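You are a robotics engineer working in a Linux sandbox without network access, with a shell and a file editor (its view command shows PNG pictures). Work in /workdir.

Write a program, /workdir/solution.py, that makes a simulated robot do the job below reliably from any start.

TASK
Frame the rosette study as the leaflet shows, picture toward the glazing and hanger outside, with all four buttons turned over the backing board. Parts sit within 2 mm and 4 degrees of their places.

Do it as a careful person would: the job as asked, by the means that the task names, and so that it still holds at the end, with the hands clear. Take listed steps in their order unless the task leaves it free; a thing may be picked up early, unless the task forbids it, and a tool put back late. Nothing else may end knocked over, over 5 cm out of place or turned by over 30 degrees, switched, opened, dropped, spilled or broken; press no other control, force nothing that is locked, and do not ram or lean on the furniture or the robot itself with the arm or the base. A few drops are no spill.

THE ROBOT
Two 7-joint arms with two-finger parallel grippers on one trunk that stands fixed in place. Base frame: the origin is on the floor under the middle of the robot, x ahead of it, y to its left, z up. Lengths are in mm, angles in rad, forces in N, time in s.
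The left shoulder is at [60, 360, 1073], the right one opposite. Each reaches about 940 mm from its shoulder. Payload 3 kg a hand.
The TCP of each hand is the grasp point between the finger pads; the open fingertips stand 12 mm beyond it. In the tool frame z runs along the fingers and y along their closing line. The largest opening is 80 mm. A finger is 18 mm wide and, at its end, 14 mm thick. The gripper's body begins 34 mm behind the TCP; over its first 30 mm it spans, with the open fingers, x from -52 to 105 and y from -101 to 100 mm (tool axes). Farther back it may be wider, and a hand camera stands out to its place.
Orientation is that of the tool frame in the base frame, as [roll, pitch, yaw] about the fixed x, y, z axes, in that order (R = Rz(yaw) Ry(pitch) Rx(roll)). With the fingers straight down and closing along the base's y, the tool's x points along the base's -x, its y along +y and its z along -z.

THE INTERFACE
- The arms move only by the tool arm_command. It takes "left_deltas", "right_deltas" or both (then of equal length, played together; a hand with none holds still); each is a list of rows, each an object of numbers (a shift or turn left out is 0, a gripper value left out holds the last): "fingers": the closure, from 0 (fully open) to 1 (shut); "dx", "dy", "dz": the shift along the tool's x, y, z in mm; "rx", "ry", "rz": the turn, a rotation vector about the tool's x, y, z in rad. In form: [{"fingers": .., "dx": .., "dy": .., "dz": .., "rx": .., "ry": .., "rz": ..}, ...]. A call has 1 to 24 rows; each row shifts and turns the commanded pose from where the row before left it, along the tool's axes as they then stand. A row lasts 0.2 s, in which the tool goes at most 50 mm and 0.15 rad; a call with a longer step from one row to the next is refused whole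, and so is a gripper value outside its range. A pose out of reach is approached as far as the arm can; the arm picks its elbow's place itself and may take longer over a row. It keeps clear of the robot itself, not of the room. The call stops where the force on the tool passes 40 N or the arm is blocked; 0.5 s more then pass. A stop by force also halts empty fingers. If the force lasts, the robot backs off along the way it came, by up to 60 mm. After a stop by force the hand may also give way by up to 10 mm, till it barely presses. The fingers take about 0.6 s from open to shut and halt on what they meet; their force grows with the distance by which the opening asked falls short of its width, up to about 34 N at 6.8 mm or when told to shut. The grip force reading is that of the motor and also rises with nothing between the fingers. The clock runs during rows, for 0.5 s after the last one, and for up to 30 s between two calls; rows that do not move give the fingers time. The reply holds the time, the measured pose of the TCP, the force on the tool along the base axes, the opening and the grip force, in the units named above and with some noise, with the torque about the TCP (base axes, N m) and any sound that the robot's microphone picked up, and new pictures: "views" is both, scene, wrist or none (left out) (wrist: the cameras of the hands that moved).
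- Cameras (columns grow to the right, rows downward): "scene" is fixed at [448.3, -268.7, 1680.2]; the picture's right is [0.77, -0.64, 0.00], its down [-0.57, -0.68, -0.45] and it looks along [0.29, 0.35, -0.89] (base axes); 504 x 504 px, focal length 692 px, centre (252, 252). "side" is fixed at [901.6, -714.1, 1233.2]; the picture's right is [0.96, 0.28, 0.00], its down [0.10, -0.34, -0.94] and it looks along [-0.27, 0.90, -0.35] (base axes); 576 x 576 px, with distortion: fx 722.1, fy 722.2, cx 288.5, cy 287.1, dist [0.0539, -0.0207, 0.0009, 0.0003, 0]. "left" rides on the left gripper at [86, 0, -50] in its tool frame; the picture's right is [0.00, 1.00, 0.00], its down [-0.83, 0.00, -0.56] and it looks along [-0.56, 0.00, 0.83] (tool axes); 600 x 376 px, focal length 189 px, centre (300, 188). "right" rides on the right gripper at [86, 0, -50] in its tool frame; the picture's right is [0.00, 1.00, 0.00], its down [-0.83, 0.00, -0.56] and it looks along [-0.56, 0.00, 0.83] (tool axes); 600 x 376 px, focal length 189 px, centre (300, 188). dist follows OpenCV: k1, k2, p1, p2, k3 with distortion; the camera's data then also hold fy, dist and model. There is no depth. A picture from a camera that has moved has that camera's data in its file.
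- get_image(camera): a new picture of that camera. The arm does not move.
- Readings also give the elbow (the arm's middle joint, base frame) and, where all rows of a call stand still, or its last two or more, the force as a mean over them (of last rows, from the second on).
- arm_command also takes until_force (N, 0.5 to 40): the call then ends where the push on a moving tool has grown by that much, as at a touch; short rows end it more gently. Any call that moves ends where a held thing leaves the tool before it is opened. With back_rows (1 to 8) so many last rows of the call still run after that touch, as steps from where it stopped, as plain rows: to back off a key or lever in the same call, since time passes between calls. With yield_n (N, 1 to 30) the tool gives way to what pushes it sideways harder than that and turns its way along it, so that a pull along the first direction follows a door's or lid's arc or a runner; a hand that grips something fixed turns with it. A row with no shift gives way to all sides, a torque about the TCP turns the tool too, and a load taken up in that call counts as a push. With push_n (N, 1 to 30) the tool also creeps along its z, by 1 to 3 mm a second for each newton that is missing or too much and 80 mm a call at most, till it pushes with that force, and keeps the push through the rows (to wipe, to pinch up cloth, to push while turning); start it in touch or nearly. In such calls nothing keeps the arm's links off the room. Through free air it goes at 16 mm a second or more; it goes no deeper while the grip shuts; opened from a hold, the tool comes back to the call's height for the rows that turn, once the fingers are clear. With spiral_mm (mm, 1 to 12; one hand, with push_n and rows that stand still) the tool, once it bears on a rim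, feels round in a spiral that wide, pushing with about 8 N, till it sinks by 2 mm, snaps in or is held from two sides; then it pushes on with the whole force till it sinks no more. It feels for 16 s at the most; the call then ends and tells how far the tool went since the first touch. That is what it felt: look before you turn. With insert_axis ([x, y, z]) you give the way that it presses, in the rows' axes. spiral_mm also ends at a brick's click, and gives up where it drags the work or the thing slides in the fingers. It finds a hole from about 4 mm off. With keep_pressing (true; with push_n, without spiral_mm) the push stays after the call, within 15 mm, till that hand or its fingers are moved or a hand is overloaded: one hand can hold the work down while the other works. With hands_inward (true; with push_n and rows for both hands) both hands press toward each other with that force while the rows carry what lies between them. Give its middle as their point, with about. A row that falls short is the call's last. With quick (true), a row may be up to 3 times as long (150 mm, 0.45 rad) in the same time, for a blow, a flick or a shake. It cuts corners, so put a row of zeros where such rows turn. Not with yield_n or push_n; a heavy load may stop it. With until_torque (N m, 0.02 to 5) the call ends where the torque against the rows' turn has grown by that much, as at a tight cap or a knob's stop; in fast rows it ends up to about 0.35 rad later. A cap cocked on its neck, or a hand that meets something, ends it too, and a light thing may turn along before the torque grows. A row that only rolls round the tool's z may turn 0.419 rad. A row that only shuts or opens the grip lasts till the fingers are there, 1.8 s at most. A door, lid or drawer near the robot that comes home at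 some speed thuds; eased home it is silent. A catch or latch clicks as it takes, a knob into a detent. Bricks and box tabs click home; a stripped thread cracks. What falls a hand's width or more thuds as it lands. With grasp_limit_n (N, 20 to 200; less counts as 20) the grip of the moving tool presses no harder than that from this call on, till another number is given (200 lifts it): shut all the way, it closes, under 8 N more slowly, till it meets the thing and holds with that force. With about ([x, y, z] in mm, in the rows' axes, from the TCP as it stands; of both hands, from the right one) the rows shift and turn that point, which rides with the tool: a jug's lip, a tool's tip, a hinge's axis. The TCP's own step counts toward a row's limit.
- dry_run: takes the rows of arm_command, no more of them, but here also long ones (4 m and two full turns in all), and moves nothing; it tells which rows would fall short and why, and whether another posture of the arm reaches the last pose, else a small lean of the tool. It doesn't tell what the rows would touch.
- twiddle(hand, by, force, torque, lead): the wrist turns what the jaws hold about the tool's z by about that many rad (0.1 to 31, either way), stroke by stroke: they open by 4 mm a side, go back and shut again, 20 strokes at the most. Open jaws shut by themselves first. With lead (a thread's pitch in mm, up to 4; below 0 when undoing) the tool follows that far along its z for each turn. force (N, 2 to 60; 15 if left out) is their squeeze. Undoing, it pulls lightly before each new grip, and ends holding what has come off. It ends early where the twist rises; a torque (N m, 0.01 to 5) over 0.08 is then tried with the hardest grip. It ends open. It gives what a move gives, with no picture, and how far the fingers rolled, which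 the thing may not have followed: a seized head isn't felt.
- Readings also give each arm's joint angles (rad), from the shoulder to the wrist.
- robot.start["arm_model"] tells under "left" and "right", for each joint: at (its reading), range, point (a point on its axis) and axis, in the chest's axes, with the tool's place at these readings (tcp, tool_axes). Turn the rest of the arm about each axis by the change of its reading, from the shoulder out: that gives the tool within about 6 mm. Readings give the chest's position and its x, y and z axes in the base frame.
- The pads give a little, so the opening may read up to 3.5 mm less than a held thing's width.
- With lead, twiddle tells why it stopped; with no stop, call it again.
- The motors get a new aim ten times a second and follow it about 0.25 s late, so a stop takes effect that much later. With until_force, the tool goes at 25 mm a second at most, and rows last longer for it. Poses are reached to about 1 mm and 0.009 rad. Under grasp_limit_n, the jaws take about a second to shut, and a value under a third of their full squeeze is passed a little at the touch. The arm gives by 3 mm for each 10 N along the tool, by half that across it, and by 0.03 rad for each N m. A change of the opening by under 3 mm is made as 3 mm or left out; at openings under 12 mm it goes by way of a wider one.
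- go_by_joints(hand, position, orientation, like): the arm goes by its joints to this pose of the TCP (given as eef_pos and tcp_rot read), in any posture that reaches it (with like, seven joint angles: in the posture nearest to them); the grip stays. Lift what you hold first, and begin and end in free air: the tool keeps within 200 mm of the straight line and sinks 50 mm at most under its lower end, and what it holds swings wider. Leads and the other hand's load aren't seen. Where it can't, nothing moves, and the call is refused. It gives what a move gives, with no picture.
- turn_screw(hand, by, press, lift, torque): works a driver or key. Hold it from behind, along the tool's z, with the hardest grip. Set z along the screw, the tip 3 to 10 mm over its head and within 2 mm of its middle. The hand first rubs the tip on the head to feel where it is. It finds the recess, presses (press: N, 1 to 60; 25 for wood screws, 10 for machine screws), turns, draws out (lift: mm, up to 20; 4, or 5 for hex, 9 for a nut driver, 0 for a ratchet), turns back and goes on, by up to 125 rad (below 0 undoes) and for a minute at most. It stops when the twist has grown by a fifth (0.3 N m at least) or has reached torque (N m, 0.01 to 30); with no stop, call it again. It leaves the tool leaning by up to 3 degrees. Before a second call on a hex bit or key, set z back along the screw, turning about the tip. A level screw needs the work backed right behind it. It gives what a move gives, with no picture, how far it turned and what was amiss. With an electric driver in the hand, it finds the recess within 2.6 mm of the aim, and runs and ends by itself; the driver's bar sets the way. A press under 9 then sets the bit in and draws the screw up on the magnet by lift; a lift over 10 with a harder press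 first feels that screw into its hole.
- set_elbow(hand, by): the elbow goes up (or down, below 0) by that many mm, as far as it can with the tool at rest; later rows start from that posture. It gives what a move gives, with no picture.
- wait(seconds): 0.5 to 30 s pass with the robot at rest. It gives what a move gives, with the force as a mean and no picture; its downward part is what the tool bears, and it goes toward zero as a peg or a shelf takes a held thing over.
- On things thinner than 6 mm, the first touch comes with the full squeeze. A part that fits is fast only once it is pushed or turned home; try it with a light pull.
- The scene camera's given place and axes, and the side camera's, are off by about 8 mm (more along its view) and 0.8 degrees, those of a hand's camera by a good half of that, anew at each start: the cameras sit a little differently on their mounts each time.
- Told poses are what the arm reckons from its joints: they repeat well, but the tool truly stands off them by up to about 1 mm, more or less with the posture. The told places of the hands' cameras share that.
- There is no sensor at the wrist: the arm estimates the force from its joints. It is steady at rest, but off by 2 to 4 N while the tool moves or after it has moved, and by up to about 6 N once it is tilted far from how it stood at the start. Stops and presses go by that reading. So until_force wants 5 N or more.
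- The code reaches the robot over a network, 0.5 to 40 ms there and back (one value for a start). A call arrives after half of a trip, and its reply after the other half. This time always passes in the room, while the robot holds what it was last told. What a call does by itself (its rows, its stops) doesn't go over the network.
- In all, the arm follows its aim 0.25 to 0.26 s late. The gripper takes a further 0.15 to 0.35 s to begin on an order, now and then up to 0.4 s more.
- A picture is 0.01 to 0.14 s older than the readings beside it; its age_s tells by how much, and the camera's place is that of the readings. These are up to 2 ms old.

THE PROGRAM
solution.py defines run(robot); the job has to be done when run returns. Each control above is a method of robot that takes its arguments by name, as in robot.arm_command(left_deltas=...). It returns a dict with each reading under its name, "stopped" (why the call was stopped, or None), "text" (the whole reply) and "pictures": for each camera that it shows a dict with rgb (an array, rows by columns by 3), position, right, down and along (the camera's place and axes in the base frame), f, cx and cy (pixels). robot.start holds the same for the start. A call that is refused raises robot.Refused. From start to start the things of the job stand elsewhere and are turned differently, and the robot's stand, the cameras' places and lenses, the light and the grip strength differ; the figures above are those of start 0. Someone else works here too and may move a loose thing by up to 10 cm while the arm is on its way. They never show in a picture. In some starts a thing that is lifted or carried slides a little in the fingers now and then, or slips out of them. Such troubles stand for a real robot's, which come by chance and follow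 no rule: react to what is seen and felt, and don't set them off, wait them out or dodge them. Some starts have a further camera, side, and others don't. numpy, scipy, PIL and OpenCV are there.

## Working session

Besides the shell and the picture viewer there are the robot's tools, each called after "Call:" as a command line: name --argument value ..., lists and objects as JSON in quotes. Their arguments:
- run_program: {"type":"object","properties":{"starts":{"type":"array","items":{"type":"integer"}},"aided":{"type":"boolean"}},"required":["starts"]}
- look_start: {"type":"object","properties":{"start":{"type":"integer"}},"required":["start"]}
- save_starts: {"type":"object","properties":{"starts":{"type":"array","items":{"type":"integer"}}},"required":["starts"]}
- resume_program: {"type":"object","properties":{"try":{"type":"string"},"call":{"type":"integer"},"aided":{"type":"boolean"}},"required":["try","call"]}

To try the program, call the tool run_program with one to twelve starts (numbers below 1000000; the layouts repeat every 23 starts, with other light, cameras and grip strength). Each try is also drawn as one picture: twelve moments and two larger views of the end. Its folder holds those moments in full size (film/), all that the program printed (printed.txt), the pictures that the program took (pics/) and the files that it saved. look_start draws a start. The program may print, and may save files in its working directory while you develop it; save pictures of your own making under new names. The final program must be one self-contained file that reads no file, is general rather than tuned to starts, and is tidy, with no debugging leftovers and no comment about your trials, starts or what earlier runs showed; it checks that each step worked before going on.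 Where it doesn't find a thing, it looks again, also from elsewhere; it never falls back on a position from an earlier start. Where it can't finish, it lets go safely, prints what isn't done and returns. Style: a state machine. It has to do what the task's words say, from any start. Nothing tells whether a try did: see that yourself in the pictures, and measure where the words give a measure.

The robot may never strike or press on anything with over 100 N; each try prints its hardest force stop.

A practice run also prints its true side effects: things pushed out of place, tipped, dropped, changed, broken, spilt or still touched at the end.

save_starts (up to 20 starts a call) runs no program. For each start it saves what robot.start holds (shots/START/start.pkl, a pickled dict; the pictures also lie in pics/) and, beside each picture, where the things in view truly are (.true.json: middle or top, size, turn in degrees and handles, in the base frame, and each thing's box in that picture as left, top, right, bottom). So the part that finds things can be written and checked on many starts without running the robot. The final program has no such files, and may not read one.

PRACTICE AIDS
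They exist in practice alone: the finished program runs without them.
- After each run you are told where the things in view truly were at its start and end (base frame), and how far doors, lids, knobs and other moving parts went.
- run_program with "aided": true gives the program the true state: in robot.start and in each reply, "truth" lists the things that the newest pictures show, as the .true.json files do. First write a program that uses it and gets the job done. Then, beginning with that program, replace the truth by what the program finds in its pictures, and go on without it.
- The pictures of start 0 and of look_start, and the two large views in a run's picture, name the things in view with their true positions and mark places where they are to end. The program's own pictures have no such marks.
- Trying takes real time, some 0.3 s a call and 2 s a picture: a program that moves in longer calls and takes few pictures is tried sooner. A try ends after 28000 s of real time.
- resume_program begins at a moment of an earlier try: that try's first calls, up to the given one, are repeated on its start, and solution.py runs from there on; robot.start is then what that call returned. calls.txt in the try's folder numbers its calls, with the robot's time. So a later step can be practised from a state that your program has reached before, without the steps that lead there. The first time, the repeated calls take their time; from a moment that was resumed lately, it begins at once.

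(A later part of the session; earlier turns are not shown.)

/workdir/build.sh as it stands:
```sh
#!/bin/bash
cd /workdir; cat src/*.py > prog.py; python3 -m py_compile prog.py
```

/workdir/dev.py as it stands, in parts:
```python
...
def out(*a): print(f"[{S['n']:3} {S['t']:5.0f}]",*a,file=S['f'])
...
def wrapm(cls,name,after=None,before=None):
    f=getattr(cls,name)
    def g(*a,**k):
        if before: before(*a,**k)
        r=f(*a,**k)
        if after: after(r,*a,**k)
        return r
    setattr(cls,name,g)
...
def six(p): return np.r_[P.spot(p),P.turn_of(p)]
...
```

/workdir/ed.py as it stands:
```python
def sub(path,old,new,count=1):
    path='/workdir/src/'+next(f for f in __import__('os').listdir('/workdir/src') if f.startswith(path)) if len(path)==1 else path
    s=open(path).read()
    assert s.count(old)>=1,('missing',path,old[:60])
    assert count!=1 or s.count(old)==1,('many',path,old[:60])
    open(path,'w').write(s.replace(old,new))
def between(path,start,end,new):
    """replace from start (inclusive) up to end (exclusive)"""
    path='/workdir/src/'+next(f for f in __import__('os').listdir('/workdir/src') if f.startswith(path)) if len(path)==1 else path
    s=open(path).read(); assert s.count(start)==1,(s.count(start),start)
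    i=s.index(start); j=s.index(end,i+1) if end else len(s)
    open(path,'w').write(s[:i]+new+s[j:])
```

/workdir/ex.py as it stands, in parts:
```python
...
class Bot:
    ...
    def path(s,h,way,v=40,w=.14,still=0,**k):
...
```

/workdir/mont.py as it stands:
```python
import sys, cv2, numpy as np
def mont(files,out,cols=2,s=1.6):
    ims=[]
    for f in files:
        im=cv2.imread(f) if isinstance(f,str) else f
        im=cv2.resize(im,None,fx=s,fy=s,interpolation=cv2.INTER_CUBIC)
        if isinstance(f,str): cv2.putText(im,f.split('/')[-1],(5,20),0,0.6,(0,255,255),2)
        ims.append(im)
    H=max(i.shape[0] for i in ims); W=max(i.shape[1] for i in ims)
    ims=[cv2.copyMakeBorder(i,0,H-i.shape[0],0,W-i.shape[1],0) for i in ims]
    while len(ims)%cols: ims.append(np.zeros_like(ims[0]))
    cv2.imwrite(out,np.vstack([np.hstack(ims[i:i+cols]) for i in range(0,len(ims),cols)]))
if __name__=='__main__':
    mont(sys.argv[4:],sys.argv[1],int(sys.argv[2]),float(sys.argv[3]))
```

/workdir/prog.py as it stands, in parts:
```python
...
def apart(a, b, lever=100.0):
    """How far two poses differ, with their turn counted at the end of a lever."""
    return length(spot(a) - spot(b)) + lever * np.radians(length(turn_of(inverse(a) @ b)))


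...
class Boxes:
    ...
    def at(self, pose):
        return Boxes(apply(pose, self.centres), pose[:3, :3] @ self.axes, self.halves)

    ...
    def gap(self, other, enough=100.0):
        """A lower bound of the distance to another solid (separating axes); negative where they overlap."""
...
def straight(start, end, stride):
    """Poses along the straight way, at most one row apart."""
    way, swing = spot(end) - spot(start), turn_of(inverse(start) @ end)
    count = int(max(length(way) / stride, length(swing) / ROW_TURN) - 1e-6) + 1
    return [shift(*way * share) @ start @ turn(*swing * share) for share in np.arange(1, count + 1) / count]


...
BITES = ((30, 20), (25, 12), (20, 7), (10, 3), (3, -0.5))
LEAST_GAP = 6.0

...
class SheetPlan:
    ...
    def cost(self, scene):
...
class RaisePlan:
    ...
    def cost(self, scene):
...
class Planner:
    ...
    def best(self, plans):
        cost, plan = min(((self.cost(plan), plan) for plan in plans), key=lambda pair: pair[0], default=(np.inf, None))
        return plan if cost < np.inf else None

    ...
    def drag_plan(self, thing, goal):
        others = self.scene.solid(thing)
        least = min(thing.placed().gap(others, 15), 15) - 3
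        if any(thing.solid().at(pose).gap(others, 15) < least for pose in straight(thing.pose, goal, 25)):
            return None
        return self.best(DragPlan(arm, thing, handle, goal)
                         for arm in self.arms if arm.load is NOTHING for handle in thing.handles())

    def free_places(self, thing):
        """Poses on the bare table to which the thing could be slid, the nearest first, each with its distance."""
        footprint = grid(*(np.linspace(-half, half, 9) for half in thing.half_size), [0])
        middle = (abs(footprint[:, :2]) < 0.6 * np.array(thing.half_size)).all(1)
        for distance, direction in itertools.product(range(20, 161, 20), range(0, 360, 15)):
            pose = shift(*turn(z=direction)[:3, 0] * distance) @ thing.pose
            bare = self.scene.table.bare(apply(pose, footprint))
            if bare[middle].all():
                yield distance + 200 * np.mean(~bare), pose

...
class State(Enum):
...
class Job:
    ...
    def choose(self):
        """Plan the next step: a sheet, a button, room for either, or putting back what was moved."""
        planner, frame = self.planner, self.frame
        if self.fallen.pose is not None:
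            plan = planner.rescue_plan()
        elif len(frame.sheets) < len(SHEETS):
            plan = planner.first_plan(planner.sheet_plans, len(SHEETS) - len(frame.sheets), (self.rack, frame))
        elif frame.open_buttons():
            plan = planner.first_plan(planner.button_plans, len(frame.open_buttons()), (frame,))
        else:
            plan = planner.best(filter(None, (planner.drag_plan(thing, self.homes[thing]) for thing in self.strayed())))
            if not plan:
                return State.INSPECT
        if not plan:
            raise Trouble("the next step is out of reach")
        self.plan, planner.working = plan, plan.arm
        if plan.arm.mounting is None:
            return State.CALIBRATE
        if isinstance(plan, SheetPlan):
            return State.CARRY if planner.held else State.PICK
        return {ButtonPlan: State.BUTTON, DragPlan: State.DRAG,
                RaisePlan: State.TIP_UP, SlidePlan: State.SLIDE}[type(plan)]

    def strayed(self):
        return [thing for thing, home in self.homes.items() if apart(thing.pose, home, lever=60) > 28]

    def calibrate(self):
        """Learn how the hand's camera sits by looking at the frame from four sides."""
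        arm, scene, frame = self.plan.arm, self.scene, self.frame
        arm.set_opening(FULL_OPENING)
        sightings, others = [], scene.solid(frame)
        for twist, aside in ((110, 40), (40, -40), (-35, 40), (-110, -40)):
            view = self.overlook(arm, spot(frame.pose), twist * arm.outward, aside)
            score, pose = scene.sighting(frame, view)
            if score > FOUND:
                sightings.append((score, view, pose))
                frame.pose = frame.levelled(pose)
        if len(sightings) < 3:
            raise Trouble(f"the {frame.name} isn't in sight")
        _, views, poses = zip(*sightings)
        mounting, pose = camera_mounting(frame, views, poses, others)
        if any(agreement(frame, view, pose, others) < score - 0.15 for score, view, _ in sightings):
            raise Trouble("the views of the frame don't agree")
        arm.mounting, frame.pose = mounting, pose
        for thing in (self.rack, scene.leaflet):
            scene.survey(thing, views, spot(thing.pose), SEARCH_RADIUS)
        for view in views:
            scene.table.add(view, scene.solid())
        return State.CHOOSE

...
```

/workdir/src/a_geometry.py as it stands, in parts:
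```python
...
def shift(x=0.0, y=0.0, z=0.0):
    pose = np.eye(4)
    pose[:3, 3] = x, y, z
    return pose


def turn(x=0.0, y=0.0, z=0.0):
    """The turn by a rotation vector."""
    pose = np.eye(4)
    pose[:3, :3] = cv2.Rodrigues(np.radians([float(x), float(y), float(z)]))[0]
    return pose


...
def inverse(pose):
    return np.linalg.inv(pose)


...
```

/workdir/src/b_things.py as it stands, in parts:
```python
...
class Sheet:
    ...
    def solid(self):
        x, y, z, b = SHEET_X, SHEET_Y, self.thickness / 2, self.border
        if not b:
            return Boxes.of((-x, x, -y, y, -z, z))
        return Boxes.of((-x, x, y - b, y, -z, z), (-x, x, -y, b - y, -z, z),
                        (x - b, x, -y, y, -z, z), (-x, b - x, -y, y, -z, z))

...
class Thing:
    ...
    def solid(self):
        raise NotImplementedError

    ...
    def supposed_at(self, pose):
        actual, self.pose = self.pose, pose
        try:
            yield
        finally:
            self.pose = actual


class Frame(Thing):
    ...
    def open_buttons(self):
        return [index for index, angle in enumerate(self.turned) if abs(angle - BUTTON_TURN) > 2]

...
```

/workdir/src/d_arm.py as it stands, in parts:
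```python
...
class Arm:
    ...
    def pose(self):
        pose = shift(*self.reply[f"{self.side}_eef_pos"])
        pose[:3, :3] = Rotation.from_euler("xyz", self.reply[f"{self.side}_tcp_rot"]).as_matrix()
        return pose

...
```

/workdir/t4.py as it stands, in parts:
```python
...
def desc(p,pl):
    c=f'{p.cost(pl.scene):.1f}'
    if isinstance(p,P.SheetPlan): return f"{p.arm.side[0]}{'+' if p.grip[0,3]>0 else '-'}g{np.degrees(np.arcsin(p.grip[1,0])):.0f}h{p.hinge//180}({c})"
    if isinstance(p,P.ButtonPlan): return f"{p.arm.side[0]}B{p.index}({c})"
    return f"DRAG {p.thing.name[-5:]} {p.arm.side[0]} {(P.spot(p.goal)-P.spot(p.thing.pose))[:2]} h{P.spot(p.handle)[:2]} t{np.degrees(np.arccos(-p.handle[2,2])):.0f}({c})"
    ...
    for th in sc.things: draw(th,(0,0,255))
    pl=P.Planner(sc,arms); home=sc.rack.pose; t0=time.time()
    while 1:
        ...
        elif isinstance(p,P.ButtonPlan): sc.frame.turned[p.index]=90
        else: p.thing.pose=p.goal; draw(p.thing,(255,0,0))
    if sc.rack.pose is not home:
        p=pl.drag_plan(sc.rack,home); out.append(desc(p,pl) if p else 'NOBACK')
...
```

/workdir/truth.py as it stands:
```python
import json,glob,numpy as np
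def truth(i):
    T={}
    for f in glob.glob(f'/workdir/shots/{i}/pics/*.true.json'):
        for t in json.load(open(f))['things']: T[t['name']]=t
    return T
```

```bash
cd /workdir && python3 - <<'E'
from ed import *
sub('f','''    def free_places(self, thing):''','''    def homing_plans(self, homes):
        """Slides that take things back to where they stood, or nearly."""
        for thing, home in homes.items():
            if apart(thing.pose, home, lever=60) > MOST_ASTRAY:
                goals = [home, *straight(home, thing.pose, MOST_ASTRAY / 3)[:2]]
                yield from filter(None, (self.drag_plan(thing, goal) for goal in goals))

    def free_places(self, thing):''')
sub('f','LEAST_GAP = 6.0','LEAST_GAP, MOST_ASTRAY = 6.0, 28.0')
between('g','''        else:
            plan = planner.best(filter''','        if not plan:\n            raise','''        elif not (plan := next(planner.homing_plans(self.homes), None)):
            return State.INSPECT
''')
between('g','    def strayed(self):','    def calibrate','')
sub('t4.py','home=sc.rack.pose','homes={}')
sub('t4.py','else: p.thing.pose=p.goal;','else: homes.setdefault(p.thing,p.thing.pose); p.thing.pose=p.goal;')
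between('t4.py','    if sc.rack.pose is not home:','    print(i','''    while p:=next(pl.homing_plans(homes),None): out.append('BACK'+desc(p,pl)[4:]); p.thing.pose=p.goal
    out+=[f'LEFT {t.name} {P.apart(t.pose,h):.0f}' for t,h in homes.items() if P.apart(t.pose,h)>1]
''')
E
./build.sh; sed -n '/def choose/,/def calibrate/p' prog.py; (python3 t4.py $(seq 0 11) > /tmp/a.txt 2>&1 & python3 t4.py $(seq 12 22) > /tmp/b.txt 2>&1; wait); cat /tmp/a.txt /tmp/b.txt | sed -E 's/ h\[[^]]*\]//g; s/\. +/,/g; s/\.\]/]/g'
```

```text
    def choose(self):
        """Plan the next step: a sheet, a button, room for either, or putting back what was moved."""
        planner, frame = self.planner, self.frame
        if self.fallen.pose is not None:
            plan = planner.rescue_plan()
        elif len(frame.sheets) < len(SHEETS):
            plan = planner.first_plan(planner.sheet_plans, len(SHEETS) - len(frame.sheets), (self.rack, frame))
        elif frame.open_buttons():
            plan = planner.first_plan(planner.button_plans, len(frame.open_buttons()), (frame,))
        elif not (plan := next(planner.homing_plans(self.homes), None)):
            return State.INSPECT
        if not plan:
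            raise Trouble("the next step is out of reach")
        self.plan, planner.working = plan, plan.arm
        if plan.arm.mounting is None:
            return State.CALIBRATE
        if isinstance(plan, SheetPlan):
            return State.CARRY if planner.held else State.PICK
        return {ButtonPlan: State.BUTTON, DragPlan: State.DRAG,
                RaisePlan: State.TIP_UP, SlidePlan: State.SLIDE}[type(plan)]

    def calibrate(self):
0 3 2 19 l-g-15h0(1.1) DRAG  rack r [-58,-16] t15(0.1) r-g-15h0(1.1) l-g-15h0(0.9) l-g-15h0(1.2) lB1(0.0) lB2(0.1) lB3(0.8) DRAG frame l [-16,-58] t0(0.4) lB0(0.0) BACK  rack r [58,16] t15(0.1) BACK frame l [16,58] t0(0.4) 6s
1 7 6 5 l-g0h0(0.2) l-g0h0(0.4) l-g0h0(0.5) l-g0h0(0.7) lB2(0.0) lB3(0.2) DRAG frame l [-19,-5] t0(0.3) lB1(0.2) lB0(0.3) LEFT picture frame 20 1s
2 15 10 25 r-g0h1(0.0) r-g0h1(0.1) r-g0h1(0.1) r-g0h1(0.3) rB2(0.0) rB3(0.3) rB0(0.3) DRAG frame r [-14,-14] t0(0.1) rB1(0.5) LEFT picture frame 20 1s
3 12 10 8 r-g-15h1(0.6) r-g-15h1(0.8) r-g-15h1(1.1) DRAG  rack r [-10,-17] t30(0.5) r-g-15h1(1.3) rB3(0.0) rB0(0.1) rB1(1.0) DRAG frame r [-28,-28] t0(0.1) rB2(0.6) BACK frame r [28,28] t0(0.1) LEFT framing rack 20 2s
4 12 12 13 r+g15h1(1.1) DRAG  rack r [-100,0] t15(0.5) r-g0h1(1.0) r-g0h1(1.0) r+g15h1(1.3) rB0(0.0) rB1(0.3) lB3(0.6) DRAG frame l [-35,20] t0(0.3) lB2(0.4) BACK  rack r [100,0] t15(0.2) BACK frame l [ 35,-20] t0(0.3) 6s
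5 3 5 16 r+g0h0(0.1) r+g0h0(0.1) r+g0h0(0.1) r+g0h0(0.1) rB3(0.1) rB0(0.2) rB1(0.5) DRAG frame r [-19,-5] t0(0.5) rB2(0.5) LEFT picture frame 20 1s
6 4 4 12 r-g0h0(0.1) r-g0h0(0.2) r-g-15h0(0.3) r-g-15h0(0.6) rB2(0.0) rB1(0.0) rB0(0.2) lB3(0.5) 0s
7 6 9 3 r-g0h1(0.2) r-g0h1(0.7) r-g-15h1(1.1) DRAG  rack r [-35,-20] t0(0.2) r-g0h1(1.0) rB0(0.0) rB1(0.1) rB2(0.2) rB3(1.2) BACK  rack r [35,20] t0(0.2) 3s
8 1 2 9 DRAG frame r [-14,14] t0(0.0) r-g0h0(0.2) r-g0h0(0.3) r-g-15h0(0.4) r-g-15h0(0.6) rB1(0.0) rB2(0.3) DRAG frame r [-35,-20] t0(0.1) rB3(0.0) rB0(0.3) BACK frame r [49,6] t0(0.3) 25s
9 15 15 l-g-15h0(0.4) l-g-15h0(0.7) l-g-15h0(1.0) DRAG  rack l [-35,20] t15(0.1) l-g-15h0(0.9) lB3(0.0) lB2(0.3) lB1(0.6) DRAG frame l [-52,30] t0(0.2) lB0(0.2) BACK  rack l [ 35,-20] t15(0.1) BACK frame l [ 52,-30] t0(0.2) 4s
10 4 2 4 r-g0h1(0.1) r-g0h1(0.1) r-g0h1(0.1) r-g0h1(0.1) rB2(0.0) rB0(0.1) rB3(0.2) DRAG frame r [-35,20] t0(0.5) rB1(0.1) BACK frame r [ 35,-20] t0(0.3) 1s
11 2 2 5 r+g0h0(0.2) r+g0h0(0.1) r+g0h0(0.1) r+g0h0(0.1) rB3(0.1) rB1(0.1) rB0(0.2) DRAG frame r [-40,0] t0(0.4) rB2(0.6) BACK frame r [40,0] t0(0.1) 1s
12 8 11 7 r-g0h0(0.7) r-g-15h0(1.7) DRAG  rack r [-80,0] t15(0.7) r-g0h0(0.8) r-g0h0(1.3) rB2(0.0) rB3(0.3) DRAG frame r [-39,-10] t0(0.2) rB0(0.3) rB1(0.4) BACK  rack r [80,0] t0(0.3) BACK frame r [39,10] t0(0.2) 7s
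13 7 20 14 r-g-15h1(0.6) r-g-15h1(1.0) r-g-15h1(1.4) l-g-15h1(1.5) lB3(0.0) lB0(0.4) lB1(0.7) DRAG frame l [-39,-10] t0(0.4) lB2(0.4) BACK frame l [39,10] t0(0.4) 1s
14 12 12 13 r-g-15h0(0.9) r-g-15h0(1.0) r-g-15h0(1.2) r-g-15h0(0.9) rB1(0.0) rB2(0.0) DRAG frame r [-60,0] t0(0.3) rB3(0.0) rB0(0.3) BACK frame r [60,-0] t0(0.3) 1s
15 4 14 4 l-g-15h0(0.6) l-g-15h0(1.1) DRAG  rack l [-52,30] t30(0.2) l-g-15h0(0.6) l-g-15h0(0.9) lB3(0.0) lB2(0.0) lB1(0.0) DRAG frame l [-20,-35] t0(0.4) lB0(0.1) BACK  rack l [ 52,-30] t30(0.2) BACK frame l [20,35] t0(0.3) 5s
16 13 13 26 r+g0h0(0.1) r+g0h0(0.1) r+g0h0(0.1) r+g0h0(0.1) rB0(0.0) rB3(0.0) rB1(0.4) rB2(0.4) 0s
17 2 3 2 l-g-15h1(1.0) l-g-15h1(1.2) l-g-15h1(1.4) l-g-15h1(1.8) lB2(0.0) lB1(0.0) lB0(0.1) lB3(0.5) 0s
18 21 22 19 r-g0h1(0.1) r-g0h1(0.1) r-g0h1(0.1) r-g0h1(0.3) rB0(0.0) rB1(0.0) DRAG frame r [-58,-16] t0(0.4) rB2(0.0) rB3(0.1) BACK frame r [58,16] t0(0.4) 1s
19 7 3 9 r-g0h1(0.2) r-g0h1(0.2) r-g0h1(0.2) r-g0h1(0.2) rB2(0.1) rB0(0.2) rB3(0.3) DRAG frame r [-35,20] t0(0.9) rB1(0.2) BACK frame r [ 35,-20] t0(0.4) 1s
20 17 3 8 r-g-15h1(0.7) r-g-15h1(1.2) DRAG  rack r [-35,-20] t15(0.1) r-g-15h1(0.9) r-g-15h1(1.5) rB0(0.0) rB2(0.1) rB3(0.2) DRAG frame r [-35,-20] t0(0.1) rB1(0.2) BACK  rack r [35,20] t15(0.1) BACK frame r [35,20] t0(0.1) 6s
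21 1 14 1 l-g-15h1(0.8) l-g-15h1(1.2) DRAG  rack l [-40,0] t30(0.3) l-g-15h1(0.9) l-g-15h1(1.3) lB0(0.0) lB1(0.2) lB3(0.7) lB2(0.9) BACK  rack l [40,-0] t30(0.3) 5s
22 5 11 8 l-g-15h0(1.4) DRAG frame l [-52,-30] t0(0.4) r+g-15h0(1.0) r+g-15h0(1.1) r+g-15h0(1.4) rB0(0.1) lB3(0.0) lB1(0.3) lB2(0.3) BACK frame l [52,30] t0(0.4) 8s
```

```bash
cd /workdir && cat > moved.py <<'E'
"""practice only: falsifies the believed place of the rack or frame now and then, as if someone had moved it."""
import zlib,numpy as np
import dev as D, prog as P
def run(robot,chance=.45):
    rng=np.random.default_rng(zlib.crc32(robot.start['pictures']['scene']['rgb'].tobytes()))
    def hook(P,D):
        count=[0]; last=[None]
        def falsify(j,thing,tag):
            key=(tag,len(j.frame.sheets),len(j.frame.open_buttons()))
            if last[0]==key or rng.random()>chance or count[0]>=5: last[0]=key; return
            last[0]=key
            for _ in range(200):
                p=P.shift(*P.turn(z=rng.uniform(0,360))[:3,0]*rng.uniform(50,100))@thing.pose@P.turn(z=rng.uniform(-30,30))
                if thing.solid().at(p).gap(j.scene.solid(thing))<5: continue
                with thing.supposed_at(p): ok=j.plan.cost(j.scene)<np.inf
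                if ok:
                    D.out('NOTE falsified',tag,thing.name,D.six(P.inverse(thing.pose)@p)[[0,1,5]].round()); thing.pose=p; count[0]+=1; return
        D.wrapm(P.Job,'pick',before=lambda j: falsify(j,j.rack,'pick'))
        D.wrapm(P.Job,'carry',before=lambda j: falsify(j,j.frame,'carry'))
        D.wrapm(P.Job,'button',before=lambda j: falsify(j,j.frame,'button'))
    D.run(robot,hook)
E
cat > solution.py <<'E'
import sys; sys.path.insert(0,'/workdir')
from moved import run
E
cat sm.py
```

```text
"""compact summary of dev runs: python3 sm.py 012"""
import sys,glob,re
for d in sorted(glob.glob(f'/workdir/runs/{sys.argv[1]}*')):
    o=d.split('/')[-1]+':'; see={}; st=''
    for l in open(d+'/out.txt'):
        t=l[12:].strip(); n=l[1:4].strip()
        if 'dry_run' in t: see.setdefault('dry',[]).append(0); continue
        if m:=re.match(r'see +(\w+) (\S+) moved (\S+)',t):
            see.setdefault(m[1],[]).append(float(m[2]))
            if float(m[3])>25 and st!='CALIBRATE': o+=f' <{m[1]} moved {m[3]} #{n}>'
        elif t.startswith('sheet'): see.setdefault('sheet',[]).append(float(t.split()[1]))
        elif m:=re.match(r'PICK \w+ (\w+) (\w)\w+ (.*)',t): o+=f'\n  #{n} {m[1]} {m[2]} {m[3]}'
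        elif t.startswith('leaning'): o+=' L'+','.join(t[8:].strip('[]').split())
        elif t.startswith('touch'): o+=(' T' if st=='STAND' else ' P')+t.split()[2]
        elif t.startswith('mounting'): o+=' '+re.sub(r' +',' ',t[9:].split(']')[0])+']'
        elif t.startswith('BUTTON'): o+=' '+t[7]+t[-2:]
        elif t.startswith(('DRAG','PRINT','!','NOTE','TIP_UP','SLIDE')): o+=f'\n  #{n} '+t[:130]
        elif t.startswith('real'): o+=f'\n  {l[:11]} {t}'
        elif not l.startswith('[') : o+='\n'+l.rstrip()[:150]
        if t[:4].isupper() and t[:4] not in('PRIN','NOTE'): st=t.split()[0]
    print(o,{k:(min(v) if k!='dry' else len(v)) for k,v in see.items()})
```

Call:
run_program --starts '[1002,1012,1014,1016,1018,1020]' --aided true

```text
start 1002: the program ran to its end; ended at 563 s after 417 calls; force stops 0; side effects: none; picture: runs/034_start1002/film.png
truly, at the start (base frame, mm): picture frame middle [634.0, 103.0, 769.0], turned -123.0 degrees; glazing pane middle [790.0, -117.0, 821.0], turned -31.0 degrees; window mount middle [809.0, -85.0, 821.0], turned -31.0 degrees; rosette study middle [826.0, -55.0, 821.0], turned -31.0 degrees; backing board middle [845.0, -23.0, 821.0], turned -31.0 degrees; front turn button middle [573.0, 131.0, 782.0], turned to 0.0 degrees (shut 0.0, open 90.0); left turn button middle [674.0, 182.0, 782.0], turned to 0.0 degrees (shut 0.0, open 90.0); right turn button middle [594.0, 24.0, 782.0], turned to 0.0 degrees (shut 0.0, open 90.0); back turn button middle [694.0, 76.0, 782.0], turned to 0.0 degrees (shut 0.0, open 90.0); framing leaflet middle [792.0, 277.0, 893.0], turned -44.0 degrees; brush drawer middle [640.0, 202.0, 648.0], slid to 0.0 (shut 0.0, open 300.0); framing rack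 middle [820.0, -66.0, 797.0], turned -31.0 degrees
truly, at the end (base frame, mm): picture frame middle [623.0, 125.0, 769.0], turned -125.0 degrees; glazing pane middle [623.0, 126.0, 768.0], turned 55.0 degrees; window mount middle [624.0, 125.0, 771.0], turned 55.0 degrees; rosette study middle [623.0, 124.0, 773.0], turned 55.0 degrees; backing board middle [624.0, 125.0, 777.0], turned 55.0 degrees; back turn button middle [669.0, 93.0, 782.0], turned to 89.7 degrees (shut 0.0, open 90.0); front turn button middle [577.0, 157.0, 782.0], turned to 89.8 degrees (shut 0.0, open 90.0); right turn button middle [578.0, 61.0, 782.0], turned to 89.4 degrees (shut 0.0, open 90.0); left turn button middle [668.0, 189.0, 782.0], turned to 90.5 degrees (shut 0.0, open 90.0); framing leaflet middle [792.0, 277.0, 893.0], turned -44.0 degrees; brush drawer middle [640.0, 202.0, 648.0], slid to 0.0 (shut 0.0, open 300.0); framing rack middle [820.0, -64.0, 797.0], turned -32.0 degrees
truly, parts that move: front turn button turns from 0 (shut) to 90 (open) degrees: 0 at the start, 0 to 89.8 on the way, 89.8 at the end; left turn button turns from 0 (shut) to 90 (open) degrees: 0 at the start, 0 to 90.5 on the way, 90.5 at the end; right turn button turns from 0 (shut) to 90 (open) degrees: 0 at the start, 0 to 89.4 on the way, 89.4 at the end; back turn button turns from 0 (shut) to 90 (open) degrees: 0 at the start, 0 to 89.8 on the way, 89.7 at the end; brush drawer slides from 0 (shut) to 300 (open) mm: 0 at the start, 0 to 0 on the way, 0 at the end; mixing flap turns from 0 (shut) to 180 (open) degrees: 180 at the start, 180 to 180 on the way, 180 at the end
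pick: stopped in row 5 (right hand): the held thing left the tool; the commanded pose is now the measured one
stand: the rosette study won't stand in the rebate

start 1012: the program ran to its end; ended at 500 s after 328 calls; force stops 0; side effects: none; picture: runs/034_start1012/film.png
truly, at the start (base frame, mm): picture frame middle [651.0, 113.0, 769.0], turned 39.0 degrees; glazing pane middle [787.0, -103.0, 821.0], turned -52.0 degrees; window mount middle [817.0, -80.0, 821.0], turned -52.0 degrees; rosette study middle [844.0, -59.0, 821.0], turned -52.0 degrees; backing board middle [873.0, -36.0, 821.0], turned -52.0 degrees; framing leaflet middle [802.0, 285.0, 893.0], turned -45.0 degrees; back turn button middle [602.0, 158.0, 782.0], turned to 0.0 degrees (shut 0.0, open 90.0); right turn button middle [713.0, 177.0, 782.0], turned to 0.0 degrees (shut 0.0, open 90.0); front turn button middle [701.0, 68.0, 782.0], turned to 0.0 degrees (shut 0.0, open 90.0); left turn button middle [589.0, 50.0, 782.0], turned to 0.0 degrees (shut 0.0, open 90.0); framing rack middle [834.0, -66.0, 797.0], turned -52.0 degrees
truly, at the end (base frame, mm): picture frame middle [649.0, 108.0, 769.0], turned 42.0 degrees; glazing pane middle [650.0, 108.0, 768.0], turned 42.0 degrees; window mount middle [650.0, 107.0, 771.0], turned 42.0 degrees; rosette study middle [650.0, 108.0, 773.0], turned 42.0 degrees; backing board middle [650.0, 108.0, 777.0], turned 42.0 degrees; back turn button middle [612.0, 150.0, 782.0], turned to 90.4 degrees (shut 0.0, open 90.0); front turn button middle [687.0, 66.0, 782.0], turned to 89.4 degrees (shut 0.0, open 90.0); right turn button middle [708.0, 160.0, 782.0], turned to 90.7 degrees (shut 0.0, open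 90.0); left turn button middle [591.0, 56.0, 782.0], turned to 89.4 degrees (shut 0.0, open 90.0); framing leaflet middle [802.0, 285.0, 893.0], turned -45.0 degrees; framing rack middle [834.0, -64.0, 797.0], turned -52.0 degrees; brush drawer middle [640.0, 202.0, 648.0], slid to 0.0 (shut 0.0, open 300.0)
truly, parts that move: back turn button turns from 0 (shut) to 90 (open) degrees: 0 at the start, 0 to 90.4 on the way, 90.4 at the end; right turn button turns from 0 (shut) to 90 (open) degrees: 0 at the start, 0 to 90.7 on the way, 90.7 at the end; front turn button turns from 0 (shut) to 90 (open) degrees: 0 at the start, 0 to 89.4 on the way, 89.4 at the end; left turn button turns from 0 (shut) to 90 (open) degrees: 0 at the start, 0 to 89.4 on the way, 89.4 at the end; brush drawer slides from 0 (shut) to 300 (open) mm: 0 at the start, 0 to 0 on the way, 0 at the end
pick: the framing rack isn't in sight

start 1014: the program ran to its end; ended at 356 s after 243 calls; force stops 0; side effects: none; picture: runs/034_start1014/film.png
truly, at the start (base frame, mm): picture frame middle [572.0, 40.0, 769.0], turned -60.0 degrees; glazing pane middle [774.0, -221.0, 821.0], turned -11.0 degrees; window mount middle [781.0, -184.0, 821.0], turned -11.0 degrees; rosette study middle [788.0, -150.0, 821.0], turned -11.0 degrees; backing board middle [795.0, -114.0, 821.0], turned -11.0 degrees; left turn button middle [519.0, 112.0, 782.0], turned to 0.0 degrees (shut 0.0, open 90.0); framing leaflet middle [721.0, 219.0, 893.0], turned -45.0 degrees; back turn button middle [624.0, 82.0, 782.0], turned to 0.0 degrees (shut 0.0, open 90.0); front turn button middle [519.0, -1.0, 782.0], turned to 0.0 degrees (shut 0.0, open 90.0); right turn button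 middle [624.0, -31.0, 782.0], turned to 0.0 degrees (shut 0.0, open 90.0); framing rack middle [786.0, -162.0, 797.0], turned -11.0 degrees; brush drawer middle [570.0, 132.0, 648.0], slid to 0.0 (shut 0.0, open 300.0)
truly, at the end (base frame, mm): picture frame middle [557.0, 23.0, 769.0], turned -59.0 degrees; glazing pane middle [556.0, 22.0, 768.0], turned 121.0 degrees; window mount middle [557.0, 23.0, 771.0], turned 121.0 degrees; rosette study middle [557.0, 23.0, 773.0], turned 121.0 degrees; backing board middle [557.0, 23.0, 777.0], turned 121.0 degrees; back turn button middle [605.0, 52.0, 782.0], turned to 88.8 degrees (shut 0.0, open 90.0); front turn button middle [509.0, -6.0, 782.0], turned to 89.9 degrees (shut 0.0, open 90.0); left turn button middle [516.0, 90.0, 782.0], turned to 89.9 degrees (shut 0.0, open 90.0); right turn button middle [597.0, -44.0, 782.0], turned to 89.0 degrees (shut 0.0, open 90.0); framing leaflet middle [721.0, 219.0, 893.0], turned -45.0 degrees; brush drawer middle [570.0, 132.0, 648.0], slid to 0.0 (shut 0.0, open 300.0); framing rack middle [786.0, -160.0, 797.0], turned -11.0 degrees; small watercolour block cover middle [387.0, 869.0, 872.0], turned to -0.0 degrees (shut 0.0, open 180.0); small watercolour block middle [389.0, 870.0, 865.0], turned -53.0 degrees
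truly, parts that move: left turn button turns from 0 (shut) to 90 (open) degrees: 0 at the start, 0 to 89.9 on the way, 89.9 at the end; back turn button turns from 0 (shut) to 90 (open) degrees: 0 at the start, 0 to 88.8 on the way, 88.8 at the end; front turn button turns from 0 (shut) to 90 (open) degrees: 0 at the start, 0 to 89.9 on the way, 89.9 at the end; right turn button turns from 0 (shut) to 90 (open) degrees: 0 at the start, 0 to 89 on the way, 89 at the end; brush drawer slides from 0 (shut) to 300 (open) mm: 0 at the start, 0 to 0 on the way, 0 at the end; small watercolour block cover turns from 0 (shut) to 180 (open) degrees: -0 at the start, -0 to -0 on the way, -0 at the end; mixing flap turns from 0 (shut) to 180 (open) degrees: 180 at the start, 180 to 180 on the way, 180 at the end

start 1016: the program ran to its end; ended at 415 s after 283 calls; force stops 0; side effects: none; picture: runs/034_start1016/film.png
truly, at the start (base frame, mm): picture frame middle [661.0, 1.0, 769.0], turned 124.0 degrees; glazing pane middle [810.0, -198.0, 821.0], turned -67.0 degrees; window mount middle [844.0, -183.0, 821.0], turned -67.0 degrees; rosette study middle [876.0, -170.0, 821.0], turned -67.0 degrees; backing board middle [910.0, -155.0, 821.0], turned -67.0 degrees; right turn button middle [604.0, 69.0, 782.0], turned to 0.0 degrees (shut 0.0, open 90.0); framing leaflet middle [792.0, 219.0, 893.0], turned -45.0 degrees; front turn button middle [711.0, 46.0, 782.0], turned to 0.0 degrees (shut 0.0, open 90.0); back turn button middle [612.0, -44.0, 782.0], turned to 0.0 degrees (shut 0.0, open 90.0); left turn button middle [718.0, -67.0, 782.0], turned to 0.0 degrees (shut 0.0, open 90.0); brush drawer middle [640.0, 131.0, 648.0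], slid to 0.0 (shut 0.0, open 300.0)
truly, at the end (base frame, mm): picture frame middle [668.0, 4.0, 769.0], turned 124.0 degrees; glazing pane middle [670.0, 4.0, 768.0], turned -56.0 degrees; window mount middle [669.0, 5.0, 771.0], turned -56.0 degrees; rosette study middle [669.0, 5.0, 773.0], turned -56.0 degrees; backing board middle [669.0, 5.0, 777.0], turned -56.0 degrees; back turn button middle [622.0, -28.0, 782.0], turned to 89.2 degrees (shut 0.0, open 90.0); front turn button middle [715.0, 35.0, 782.0], turned to 89.6 degrees (shut 0.0, open 90.0); left turn button middle [712.0, -61.0, 782.0], turned to 89.1 degrees (shut 0.0, open 90.0); right turn button middle [625.0, 68.0, 782.0], turned to 89.5 degrees (shut 0.0, open 90.0); framing leaflet middle [792.0, 219.0, 893.0], turned -45.0 degrees; framing rack middle [865.0, -175.0, 797.0], turned -66.0 degrees; brush drawer middle [640.0, 131.0, 648.0], slid to 0.0 (shut 0.0, open 300.0); small watercolour block cover middle [458.0, 869.0, 872.0], turned to -0.0 degrees (shut 0.0, open 180.0)
truly, parts that move: right turn button turns from 0 (shut) to 90 (open) degrees: 0 at the start, 0 to 89.5 on the way, 89.5 at the end; front turn button turns from 0 (shut) to 90 (open) degrees: 0 at the start, 0 to 89.6 on the way, 89.6 at the end; back turn button turns from 0 (shut) to 90 (open) degrees: 0 at the start, 0 to 89.3 on the way, 89.2 at the end; left turn button turns from 0 (shut) to 90 (open) degrees: 0 at the start, 0 to 89.1 on the way, 89.1 at the end; brush drawer slides from 0 (shut) to 300 (open) mm: 0 at the start, 0 to 0 on the way, 0 at the end; small watercolour block cover turns from 0 (shut) to 180 (open) degrees: -0 at the start, -0 to -0 on the way, -0 at the end; mixing flap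 turns from 0 (shut) to 180 (open) degrees: 180 at the start, 180 to 180 on the way, 180 at the end; tube drawer slides from 0 (shut) to 300 (open) mm: 0 at the start, 0 to 0 on the way, 0 at the end
pick: the framing rack isn't in sight

start 1018: the program ran to its end; ended at 357 s after 240 calls; force stops 0; side effects: none; picture: runs/034_start1018/film.png
truly, at the start (base frame, mm): picture frame middle [553.0, 124.0, 769.0], turned 102.0 degrees; glazing pane middle [732.0, -129.0, 821.0], turned -26.0 degrees; window mount middle [748.0, -95.0, 821.0], turned -26.0 degrees; rosette study middle [763.0, -64.0, 821.0], turned -26.0 degrees; backing board middle [779.0, -31.0, 821.0], turned -26.0 degrees; framing leaflet middle [721.0, 290.0, 893.0], turned -45.0 degrees; right turn button middle [525.0, 208.0, 782.0], turned to 0.0 degrees (shut 0.0, open 90.0); front turn button middle [616.0, 148.0, 782.0], turned to 0.0 degrees (shut 0.0, open 90.0); back turn button middle [491.0, 100.0, 782.0], turned to 0.0 degrees (shut 0.0, open 90.0); left turn button middle [582.0, 40.0, 782.0], turned to 0.0 degrees (shut 0.0, open 90.0); brush drawer middle [570.0, 202.0, 648.0], slid to 0.0 (shut 0.0, open 300.0); framing rack middle [758.0, -75.0, 797.0], turned -26.0 degrees
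truly, at the end (base frame, mm): picture frame middle [547.0, 124.0, 769.0], turned 103.0 degrees; glazing pane middle [547.0, 124.0, 768.0], turned 103.0 degrees; window mount middle [547.0, 124.0, 771.0], turned 103.0 degrees; rosette study middle [547.0, 124.0, 773.0], turned 103.0 degrees; backing board middle [547.0, 124.0, 777.0], turned 103.0 degrees; back turn button middle [492.0, 112.0, 782.0], turned to 90.3 degrees (shut 0.0, open 90.0); front turn button middle [601.0, 137.0, 782.0], turned to 89.8 degrees (shut 0.0, open 90.0); left turn button middle [565.0, 48.0, 782.0], turned to 89.6 degrees (shut 0.0, open 90.0); right turn button middle [529.0, 200.0, 782.0], turned to 89.1 degrees (shut 0.0, open 90.0); framing leaflet middle [721.0, 290.0, 893.0], turned -45.0 degrees; brush drawer middle [570.0, 202.0, 648.0], slid to 0.0 (shut 0.0, open 300.0); framing rack middle [758.0, -75.0, 797.0], turned -26.0 degrees
truly, parts that move: right turn button turns from 0 (shut) to 90 (open) degrees: 0 at the start, 0 to 89.1 on the way, 89.1 at the end; front turn button turns from 0 (shut) to 90 (open) degrees: 0 at the start, 0 to 89.8 on the way, 89.8 at the end; back turn button turns from 0 (shut) to 90 (open) degrees: 0 at the start, 0 to 90.3 on the way, 90.3 at the end; left turn button turns from 0 (shut) to 90 (open) degrees: 0 at the start, 0 to 89.6 on the way, 89.6 at the end; brush drawer slides from 0 (shut) to 300 (open) mm: 0 at the start, 0 to 0 on the way, 0 at the end; mixing flap turns from 0 (shut) to 180 (open) degrees: 180 at the start, 180 to 180 on the way, 180 at the end

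start 1020: the program ran to its end; ended at 397 s after 281 calls; force stops 0; side effects: none; picture: runs/034_start1020/film.png
truly, at the start (base frame, mm): picture frame middle [586.0, 79.0, 769.0], turned 34.0 degrees; glazing pane middle [713.0, -113.0, 821.0], turned -26.0 degrees; window mount middle [729.0, -79.0, 821.0], turned -26.0 degrees; rosette study middle [744.0, -48.0, 821.0], turned -26.0 degrees; backing board middle [760.0, -15.0, 821.0], turned -26.0 degrees; framing leaflet middle [724.0, 287.0, 893.0], turned -44.0 degrees; back turn button middle [541.0, 129.0, 782.0], turned to 0.0 degrees (shut 0.0, open 90.0); right turn button middle [653.0, 136.0, 782.0], turned to 0.0 degrees (shut 0.0, open 90.0); left turn button middle [518.0, 22.0, 782.0], turned to 0.0 degrees (shut 0.0, open 90.0); front turn button middle [630.0, 30.0, 782.0], turned to 0.0 degrees (shut 0.0, open 90.0); framing rack middle [738.0, -60.0, 797.0], turned -26.0 degrees; brush drawer middle [570.0, 202.0, 648.0], slid to 0.0 (shut 0.0, open 300.0)
truly, at the end (base frame, mm): picture frame middle [585.0, 79.0, 769.0], turned 34.0 degrees; glazing pane middle [585.0, 80.0, 768.0], turned 34.0 degrees; window mount middle [585.0, 79.0, 771.0], turned 34.0 degrees; rosette study middle [585.0, 79.0, 773.0], turned 34.0 degrees; backing board middle [586.0, 80.0, 777.0], turned 34.0 degrees; front turn button middle [616.0, 32.0, 782.0], turned to 90.8 degrees (shut 0.0, open 90.0); back turn button middle [554.0, 126.0, 782.0], turned to 90.0 degrees (shut 0.0, open 90.0); left turn button middle [520.0, 36.0, 782.0], turned to 89.7 degrees (shut 0.0, open 90.0); right turn button middle [650.0, 123.0, 782.0], turned to 90.3 degrees (shut 0.0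, open 90.0); framing leaflet middle [724.0, 287.0, 893.0], turned -44.0 degrees; framing rack middle [737.0, -61.0, 797.0], turned -26.0 degrees; brush drawer middle [570.0, 202.0, 648.0], slid to 0.0 (shut 0.0, open 300.0)
truly, parts that move: back turn button turns from 0 (shut) to 90 (open) degrees: 0 at the start, 0 to 90 on the way, 90 at the end; right turn button turns from 0 (shut) to 90 (open) degrees: 0 at the start, 0 to 90.3 on the way, 90.3 at the end; left turn button turns from 0 (shut) to 90 (open) degrees: 0 at the start, 0 to 89.8 on the way, 89.7 at the end; front turn button turns from 0 (shut) to 90 (open) degrees: 0 at the start, 0 to 90.8 on the way, 90.8 at the end; brush drawer slides from 0 (shut) to 300 (open) mm: 0 at the start, 0 to 0 on the way, 0 at the end; mixing flap turns from 0 (shut) to 180 (open) degrees: 180 at the start, 180 to 180 on the way, 180 at the end
```

```bash
cd /workdir; rm -rf src_v4; cp -r src src_v4; python3 sm.py 034 | sed -E 's/ P[0-9.]+//g' | cut -c1-330
```

```text
034_start1002: [ 0.6 -5.3 -14. -0.8 -0.3 -0.2]
  #18 NOTE falsified pick framing rack [ 35. -77.  -7.]
  #18 pane r u-42 g-15 h0 <rack moved 101.8 #23>
  #23 pane r u-42 g-15 h0
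  #32 NOTE falsified carry picture frame [ 11.  52. -25.] <frame moved 97.2 #35> T0.4 L1.3,-1.3,0.4
  #60 mount r u-42 g-15 h0 T1.2 L1.3,-3.1,0.5
  #94 NOTE falsified pick framing rack [-42. -47. -16.]
  #94 study r u-42 g-15 h0 <rack moved 90.5 #98>
  #98 study r u-42 g-15 h0
  #107 ! arm_command stopped in row 5 (right hand): the held thing left the tool; the commanded pose is now the measured one
  #107 PRINT pick: stopped in row 5 (right hand): the held thing left the tool; the commanded pose is now the measured one
  #114 NOTE fallen 0.80 [816.4 -47.  823.5] yaw -32 tilt 87 true [817.0, -46.0, 821.0] yaw -32.0 tilt 94 z [768.0, 874.0]
  #119 NOTE fallen 0.74 [816.9 -46.9 822. ] yaw -32 tilt 87 true [817.0, -46.0, 821.0] yaw -32.0 tilt 94 z [768.0, 874.0] [-3.4 4.3 0.8 -0.1 -0.1 -0.5]
  #134 study l u-42 g-15 h0
  #138 study l u-42 g-15 h0 T1.6 L-3.9,-2.6,3. T1.2 L0.3,-5.,3. T2.7 L-3.5,-3.3,3.2 T2.1 L0.8,-2.,2.9 T3.8 L0.9,-3.1,3. T2.1 L-0.8,-3.4,2.9
  #216 PRINT stand: the rosette study won't stand in the rebate T3.8 L14.5,-2.5,3.3 T2.7 L-2.4,-5.5,3. T1.3 L-0.1,-2.6,2.9 T2.0 L2.5,-1.1,0.2 T2.3 L-0.3,-0.9,0.3
  #289 board l u-42 g-15 h0 T1.8 L4.8,-3.5,2.5 T1.4 L1.9,-4.9,0.4 lB1
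  #347 NOTE falsified button picture frame [-32.  80.   1.] lB2 <frame moved 87.7 #351> lB2
  #363 NOTE falsified button picture frame [-49.  61.  26.] lB3 <frame moved 123.6 #367> lB3
  #379 DRAG picture frame left by [-115.9   31.1] h[  0.1 -53. ] lB0
  #401 DRAG picture frame left by [ 97.4 -23.6] h[  0.1 -53. ]
  [417   563] real 811s cpu 68s {'frame': 0.75, 'rack': 0.71, 'sheet': 0.53}
034_start1012: [ 0.6 1.4 -6.7 0.2 -0.2 -0.1]
  #18 NOTE falsified pick framing rack [ 23. -91. -25.]
  #18 pane l u-42 g-15 h0 <rack moved 179.2 #22>
  #22 PRINT pick: the framing rack isn't in sight
  #34 pane l u-42 g-15 h0
  #43 NOTE falsified carry picture frame [-15.  95. -10.] <frame moved 112.8 #46> T0.1 L0.2,-2.,0.5 [-1.2 -2.1 0.3 -0.4 -0.1 0. ]
  #86 DRAG framing rack right by [-58.  -15.5] h[-40.  -72.7]
  #98 NOTE falsified pick framing rack [ 60. -59.  27.]
  #98 mount r u-42 g-15 h0 <rack moved 131.0 #102>
  #102 mount r u-42 g-15 h0 T8.9 L6.3,-3.5,4.9 T1.4 L-0.4,-4.8,0.7
  #147 NOTE falsified pick framing rack [-31.  47.   8.]
  #147 study l u-42 g-15 h0 <rack moved 68.5 #153>
  #153 study l u-42 g-15 h0
  #162 NOTE falsified carry picture frame [-80.  -8. -23.] <frame moved 120.1 #165> T1.4 L1.,-3.8,0.5
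  #190 board l u-42 g-15 h0 T2.0 L6.,-3.7,2.4 T1.5 L1.5,-5.,0.2 lB1 lB2 lB3
  #272 DRAG picture frame left by [-10.4 -38.6] h[-75.   -0.1] lB0
  #296 DRAG framing rack right by [57.9 14. ] h[-40.  -72.7]
  #310 DRAG picture frame right by [ 8.2 40. ] h[-75.   -0.2]
  [328   500] real 630s cpu 85s {'frame': 0.73, 'rack': 0.3, 'sheet': 0.65}
034_start1014: [-3.8 3.5 -7.9 -0.2 0.1 0.2]
  #18 NOTE falsified pick framing rack [75.  0. 13.]
  #18 pane r u-42 g0 h0 <rack moved 83.6 #23>
  #23 pane r u-42 g0 h0 T1.0 L0.3,-2.1,0.2
  #58 NOTE falsified pick framing rack [ 54. -34. -22.]
  #58 mount r u-42 g0 h0 <rack moved 101.1 #62>
  #62 mount r u-42 g0 h0
  #71 NOTE falsified carry picture frame [ -0.  91. -23.] <frame moved 131.0 #75> T1.0 L-0.2,-2.5,0.1
  #100 study r u-42 g0 h0
  #109 NOTE falsified carry picture frame [-24.  66.   1.] <frame moved 71.3 #113> T2.1 L-0.4,-3.7,0.3
  #138 NOTE falsified pick framing rack [57. 16. 14.]
  #138 board r u-42 g-15 h0 <rack moved 85.1 #142>
  #142 board r u-42 g-15 h0 T1.7 L0.6,-2.7,0.5 rB0 rB1 rB2
  #214 DRAG picture frame right by [-14.1 -14.1] h[ 0.1 53. ] rB3
  [243   356] real 458s cpu 41s {'frame': 0.8, 'rack': 0.72, 'sheet': 0.74}
034_start1016: [-5.1 -4.1 -3.1 -0.3 -0.4 0.3]
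  #18 NOTE falsified pick framing rack [ 88. -22.  21.]
  #18 pane r u42 g15 h180 <rack moved 112.5 #22>
  #22 pane r u42 g15 h180
  #26 PRINT pick: the framing rack isn't in sight
  #31 pane r u-42 g0 h180
  #41 NOTE falsified carry picture frame [-52.  45. -18.] <frame moved 91.8 #44> T0.8 L-0.1,-1.5,0.3
  #69 DRAG framing rack right by [-100.    0.] h[-40.  -72.7]
  #81 mount r u-42 g0 h180 T8.2 L-0.6,-6.6,0.2
  #115 study r u-42 g0 h180
  #124 NOTE falsified carry picture frame [58. 75. 13.] <frame moved 117.2 #127> T1.3 L0.9,-1.9,0.4
  #152 board r u-42 g0 h180
  #160 NOTE falsified carry picture frame [54. 68. -7.] <frame moved 100.4 #163> T0.8 L0.9,-2.4,0.2 rB0
  #200 NOTE falsified button picture frame [72. 31.  0.] rB1 <frame moved 78.1 #205> rB1
  #217 DRAG picture frame right by [-34.6 -20. ] h[-0.1 53. ] rB2 rB3
  #254 DRAG framing rack right by [98.2 -0.5] h[-40.  -43.7]
  #266 DRAG picture frame right by [32.9 26.9] h[-0.2 53. ]
  [283   415] real 526s cpu 63s {'frame': 0.76, 'rack': 0.44, 'sheet': 0.77}
034_start1018: [ 0.2 -0.9 10.9 -0.2 -0.2 0.4]
  #18 NOTE falsified pick framing rack [ 45.  71. -28.]
  #18 pane r u-42 g0 h0 <rack moved 128.3 #23>
  #23 pane r u-42 g0 h0
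  #32 NOTE falsified carry picture frame [-48.  46.   1.] <frame moved 67.0 #36> T11.6 L-0.8,-7.5,0.3
  #61 NOTE falsified pick framing rack [15. 50.  6.]
  #61 mount r u-42 g0 h0 <rack moved 62.2 #65>
  #65 mount r u-42 g0 h0
  #74 NOTE falsified carry picture frame [-81.  36.  16.] <frame moved 115.9 #78> T8.7 L0.1,-5.1,0.2
  #103 study r u-42 g-15 h0
  #112 NOTE falsified carry picture frame [30. 76. 13.] <frame moved 102.7 #116> T5.7 L3.3,-2.4,3.8 T1.5 L-0.1,-1.9,0.9
  #152 board r u-42 g-15 h0 T1.8 L1.4,-3.4,0.7 rB1 rB2 rB0 rB3
  [240   357] real 466s cpu 41s {'frame': 0.8, 'rack': 0.74, 'sheet': 0.75}
034_start1020: [-0.2 4.3 5.3 -0.2 0.3 -0.1]
  #18 DRAG picture frame left by [-14.1  14.1] h[-13.  66.]
  #28 NOTE falsified pick framing rack [ 27. -54. -23.]
  #28 pane l u-42 g-15 h0 <rack moved 100.4 #32>
  #32 pane l u-42 g-15 h0
  #41 NOTE falsified carry picture frame [-69.  -0.  -4.] <frame moved 75.5 #44> T0.3 L-0.6,-2.1,0.5
  #69 mount l u-42 g-15 h0 T1.2 L-0.5,-5.2,0.5
  #101 NOTE falsified pick framing rack [ -3. -74.  25.]
  #101 study l u-42 g-15 h0 <rack moved 106.6 #105>
  #105 study l u-42 g-15 h0
  #114 NOTE falsified carry picture frame [-68.  -2. -16.] <frame moved 95.3 #117> T1.9 L-0.6,-6.2,0.7
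  #142 board l u-42 g-15 h0 T5.6 L-3.6,-3.6,2.2 T1.6 L1.9,-3.7,0.1
  #186 NOTE falsified button picture frame [-52.   3.   1.] lB1 <frame moved 54.2 #191> lB1 lB2 lB2
  #228 DRAG picture frame left by [-17.3 -10. ] h[-75.  -0.] lB3 lB0
  #264 DRAG picture frame left by [38.1 -1. ] h[-0. 53.]
  [281   397] real 512s cpu 59s {'frame': 0.8, 'rack': 0.56, 'sheet': 0.6}
```

```bash
cd /workdir && awk '/^\[1[4-9][0-9]|^\[2[0-7][0-9]/' runs/034_start1002/out.txt | grep -E "sheet|leaning" | cut -c1-150 | head -26; ls runs/034_start1002/d1[5-9]*.jpg
```

```text
[142   215]   sheet 0.76 at [816.8 -46.3 820.9] true [817.0, -46.0, 821.0] yaw -32.0 tilt 94 z [768.0, 874.0]
[158   238]   sheet 0.54 at [619.1 110.5 813.3] true [618.0, 113.0, 812.0] yaw 56.0 tilt 48 z [772.0, 852.0]
[158   238]   leaning [-3.9 -2.6  3. ]
[169   250]   sheet 0.53 at [620.8 114.8 815.6] true [622.0, 116.0, 812.0] yaw 56.0 tilt 48 z [772.0, 852.0]
[169   250]   leaning [ 0.3 -5.   3. ]
[180   261]   sheet 0.54 at [623.8 117.5 812.9] true [623.0, 120.0, 811.0] yaw 53.0 tilt 46 z [772.0, 850.0]
[180   261]   leaning [-3.5 -3.3  3.2]
[191   273]   sheet 0.55 at [625.6 127.4 813.5] true [627.0, 129.0, 810.0] yaw 52.0 tilt 45 z [772.0, 848.0]
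[191   273]   leaning [ 0.8 -2.   2.9]
[202   285]   sheet 0.55 at [630.7 133.1 814.9] true [632.0, 135.0, 812.0] yaw 51.0 tilt 47 z [772.0, 851.0]
[202   285]   leaning [ 0.9 -3.1  3. ]
[213   297]   sheet 0.54 at [633.2 137.2 814.7] true [635.0, 139.0, 811.0] yaw 50.0 tilt 47 z [772.0, 851.0]
[213   297]   leaning [-0.8 -3.4  2.9]
[231   321]   sheet 0.56 at [644.4 147.5 812.2] true [640.0, 146.0, 814.0] yaw 49.0 tilt 47 z [771.0, 857.0]
[231   321]   leaning [14.5 -2.5  3.3]
[242   334]   sheet 0.56 at [632.5 132.1 814. ] true [631.0, 134.0, 812.0] yaw 49.0 tilt 49 z [772.0, 853.0]
[242   334]   leaning [-2.4 -5.5  3. ]
[253   345]   sheet 0.53 at [628.9 134.3 815.1] true [630.0, 136.0, 812.0] yaw 51.0 tilt 47 z [772.0, 851.0]
[253   345]   leaning [-0.1 -2.6  2.9]
[264   357]   sheet 0.54 at [633.9 136.9 808.9] true [631.0, 137.0, 811.0] yaw 51.0 tilt 47 z [772.0, 851.0]
[264   357]   leaning [ 2.5 -1.1  0.2]
[275   368]   sheet 0.66 at [629.3 134.8 811.5] true [628.0, 135.0, 812.0] yaw 52.0 tilt 48 z [772.0, 852.0]
[275   368]   leaning [-0.3 -0.9  0.3]
runs/034_start1002/d150.jpg
runs/034_start1002/d158.jpg
runs/034_start1002/d169.jpg
runs/034_start1002/d180.jpg
runs/034_start1002/d191.jpg
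```

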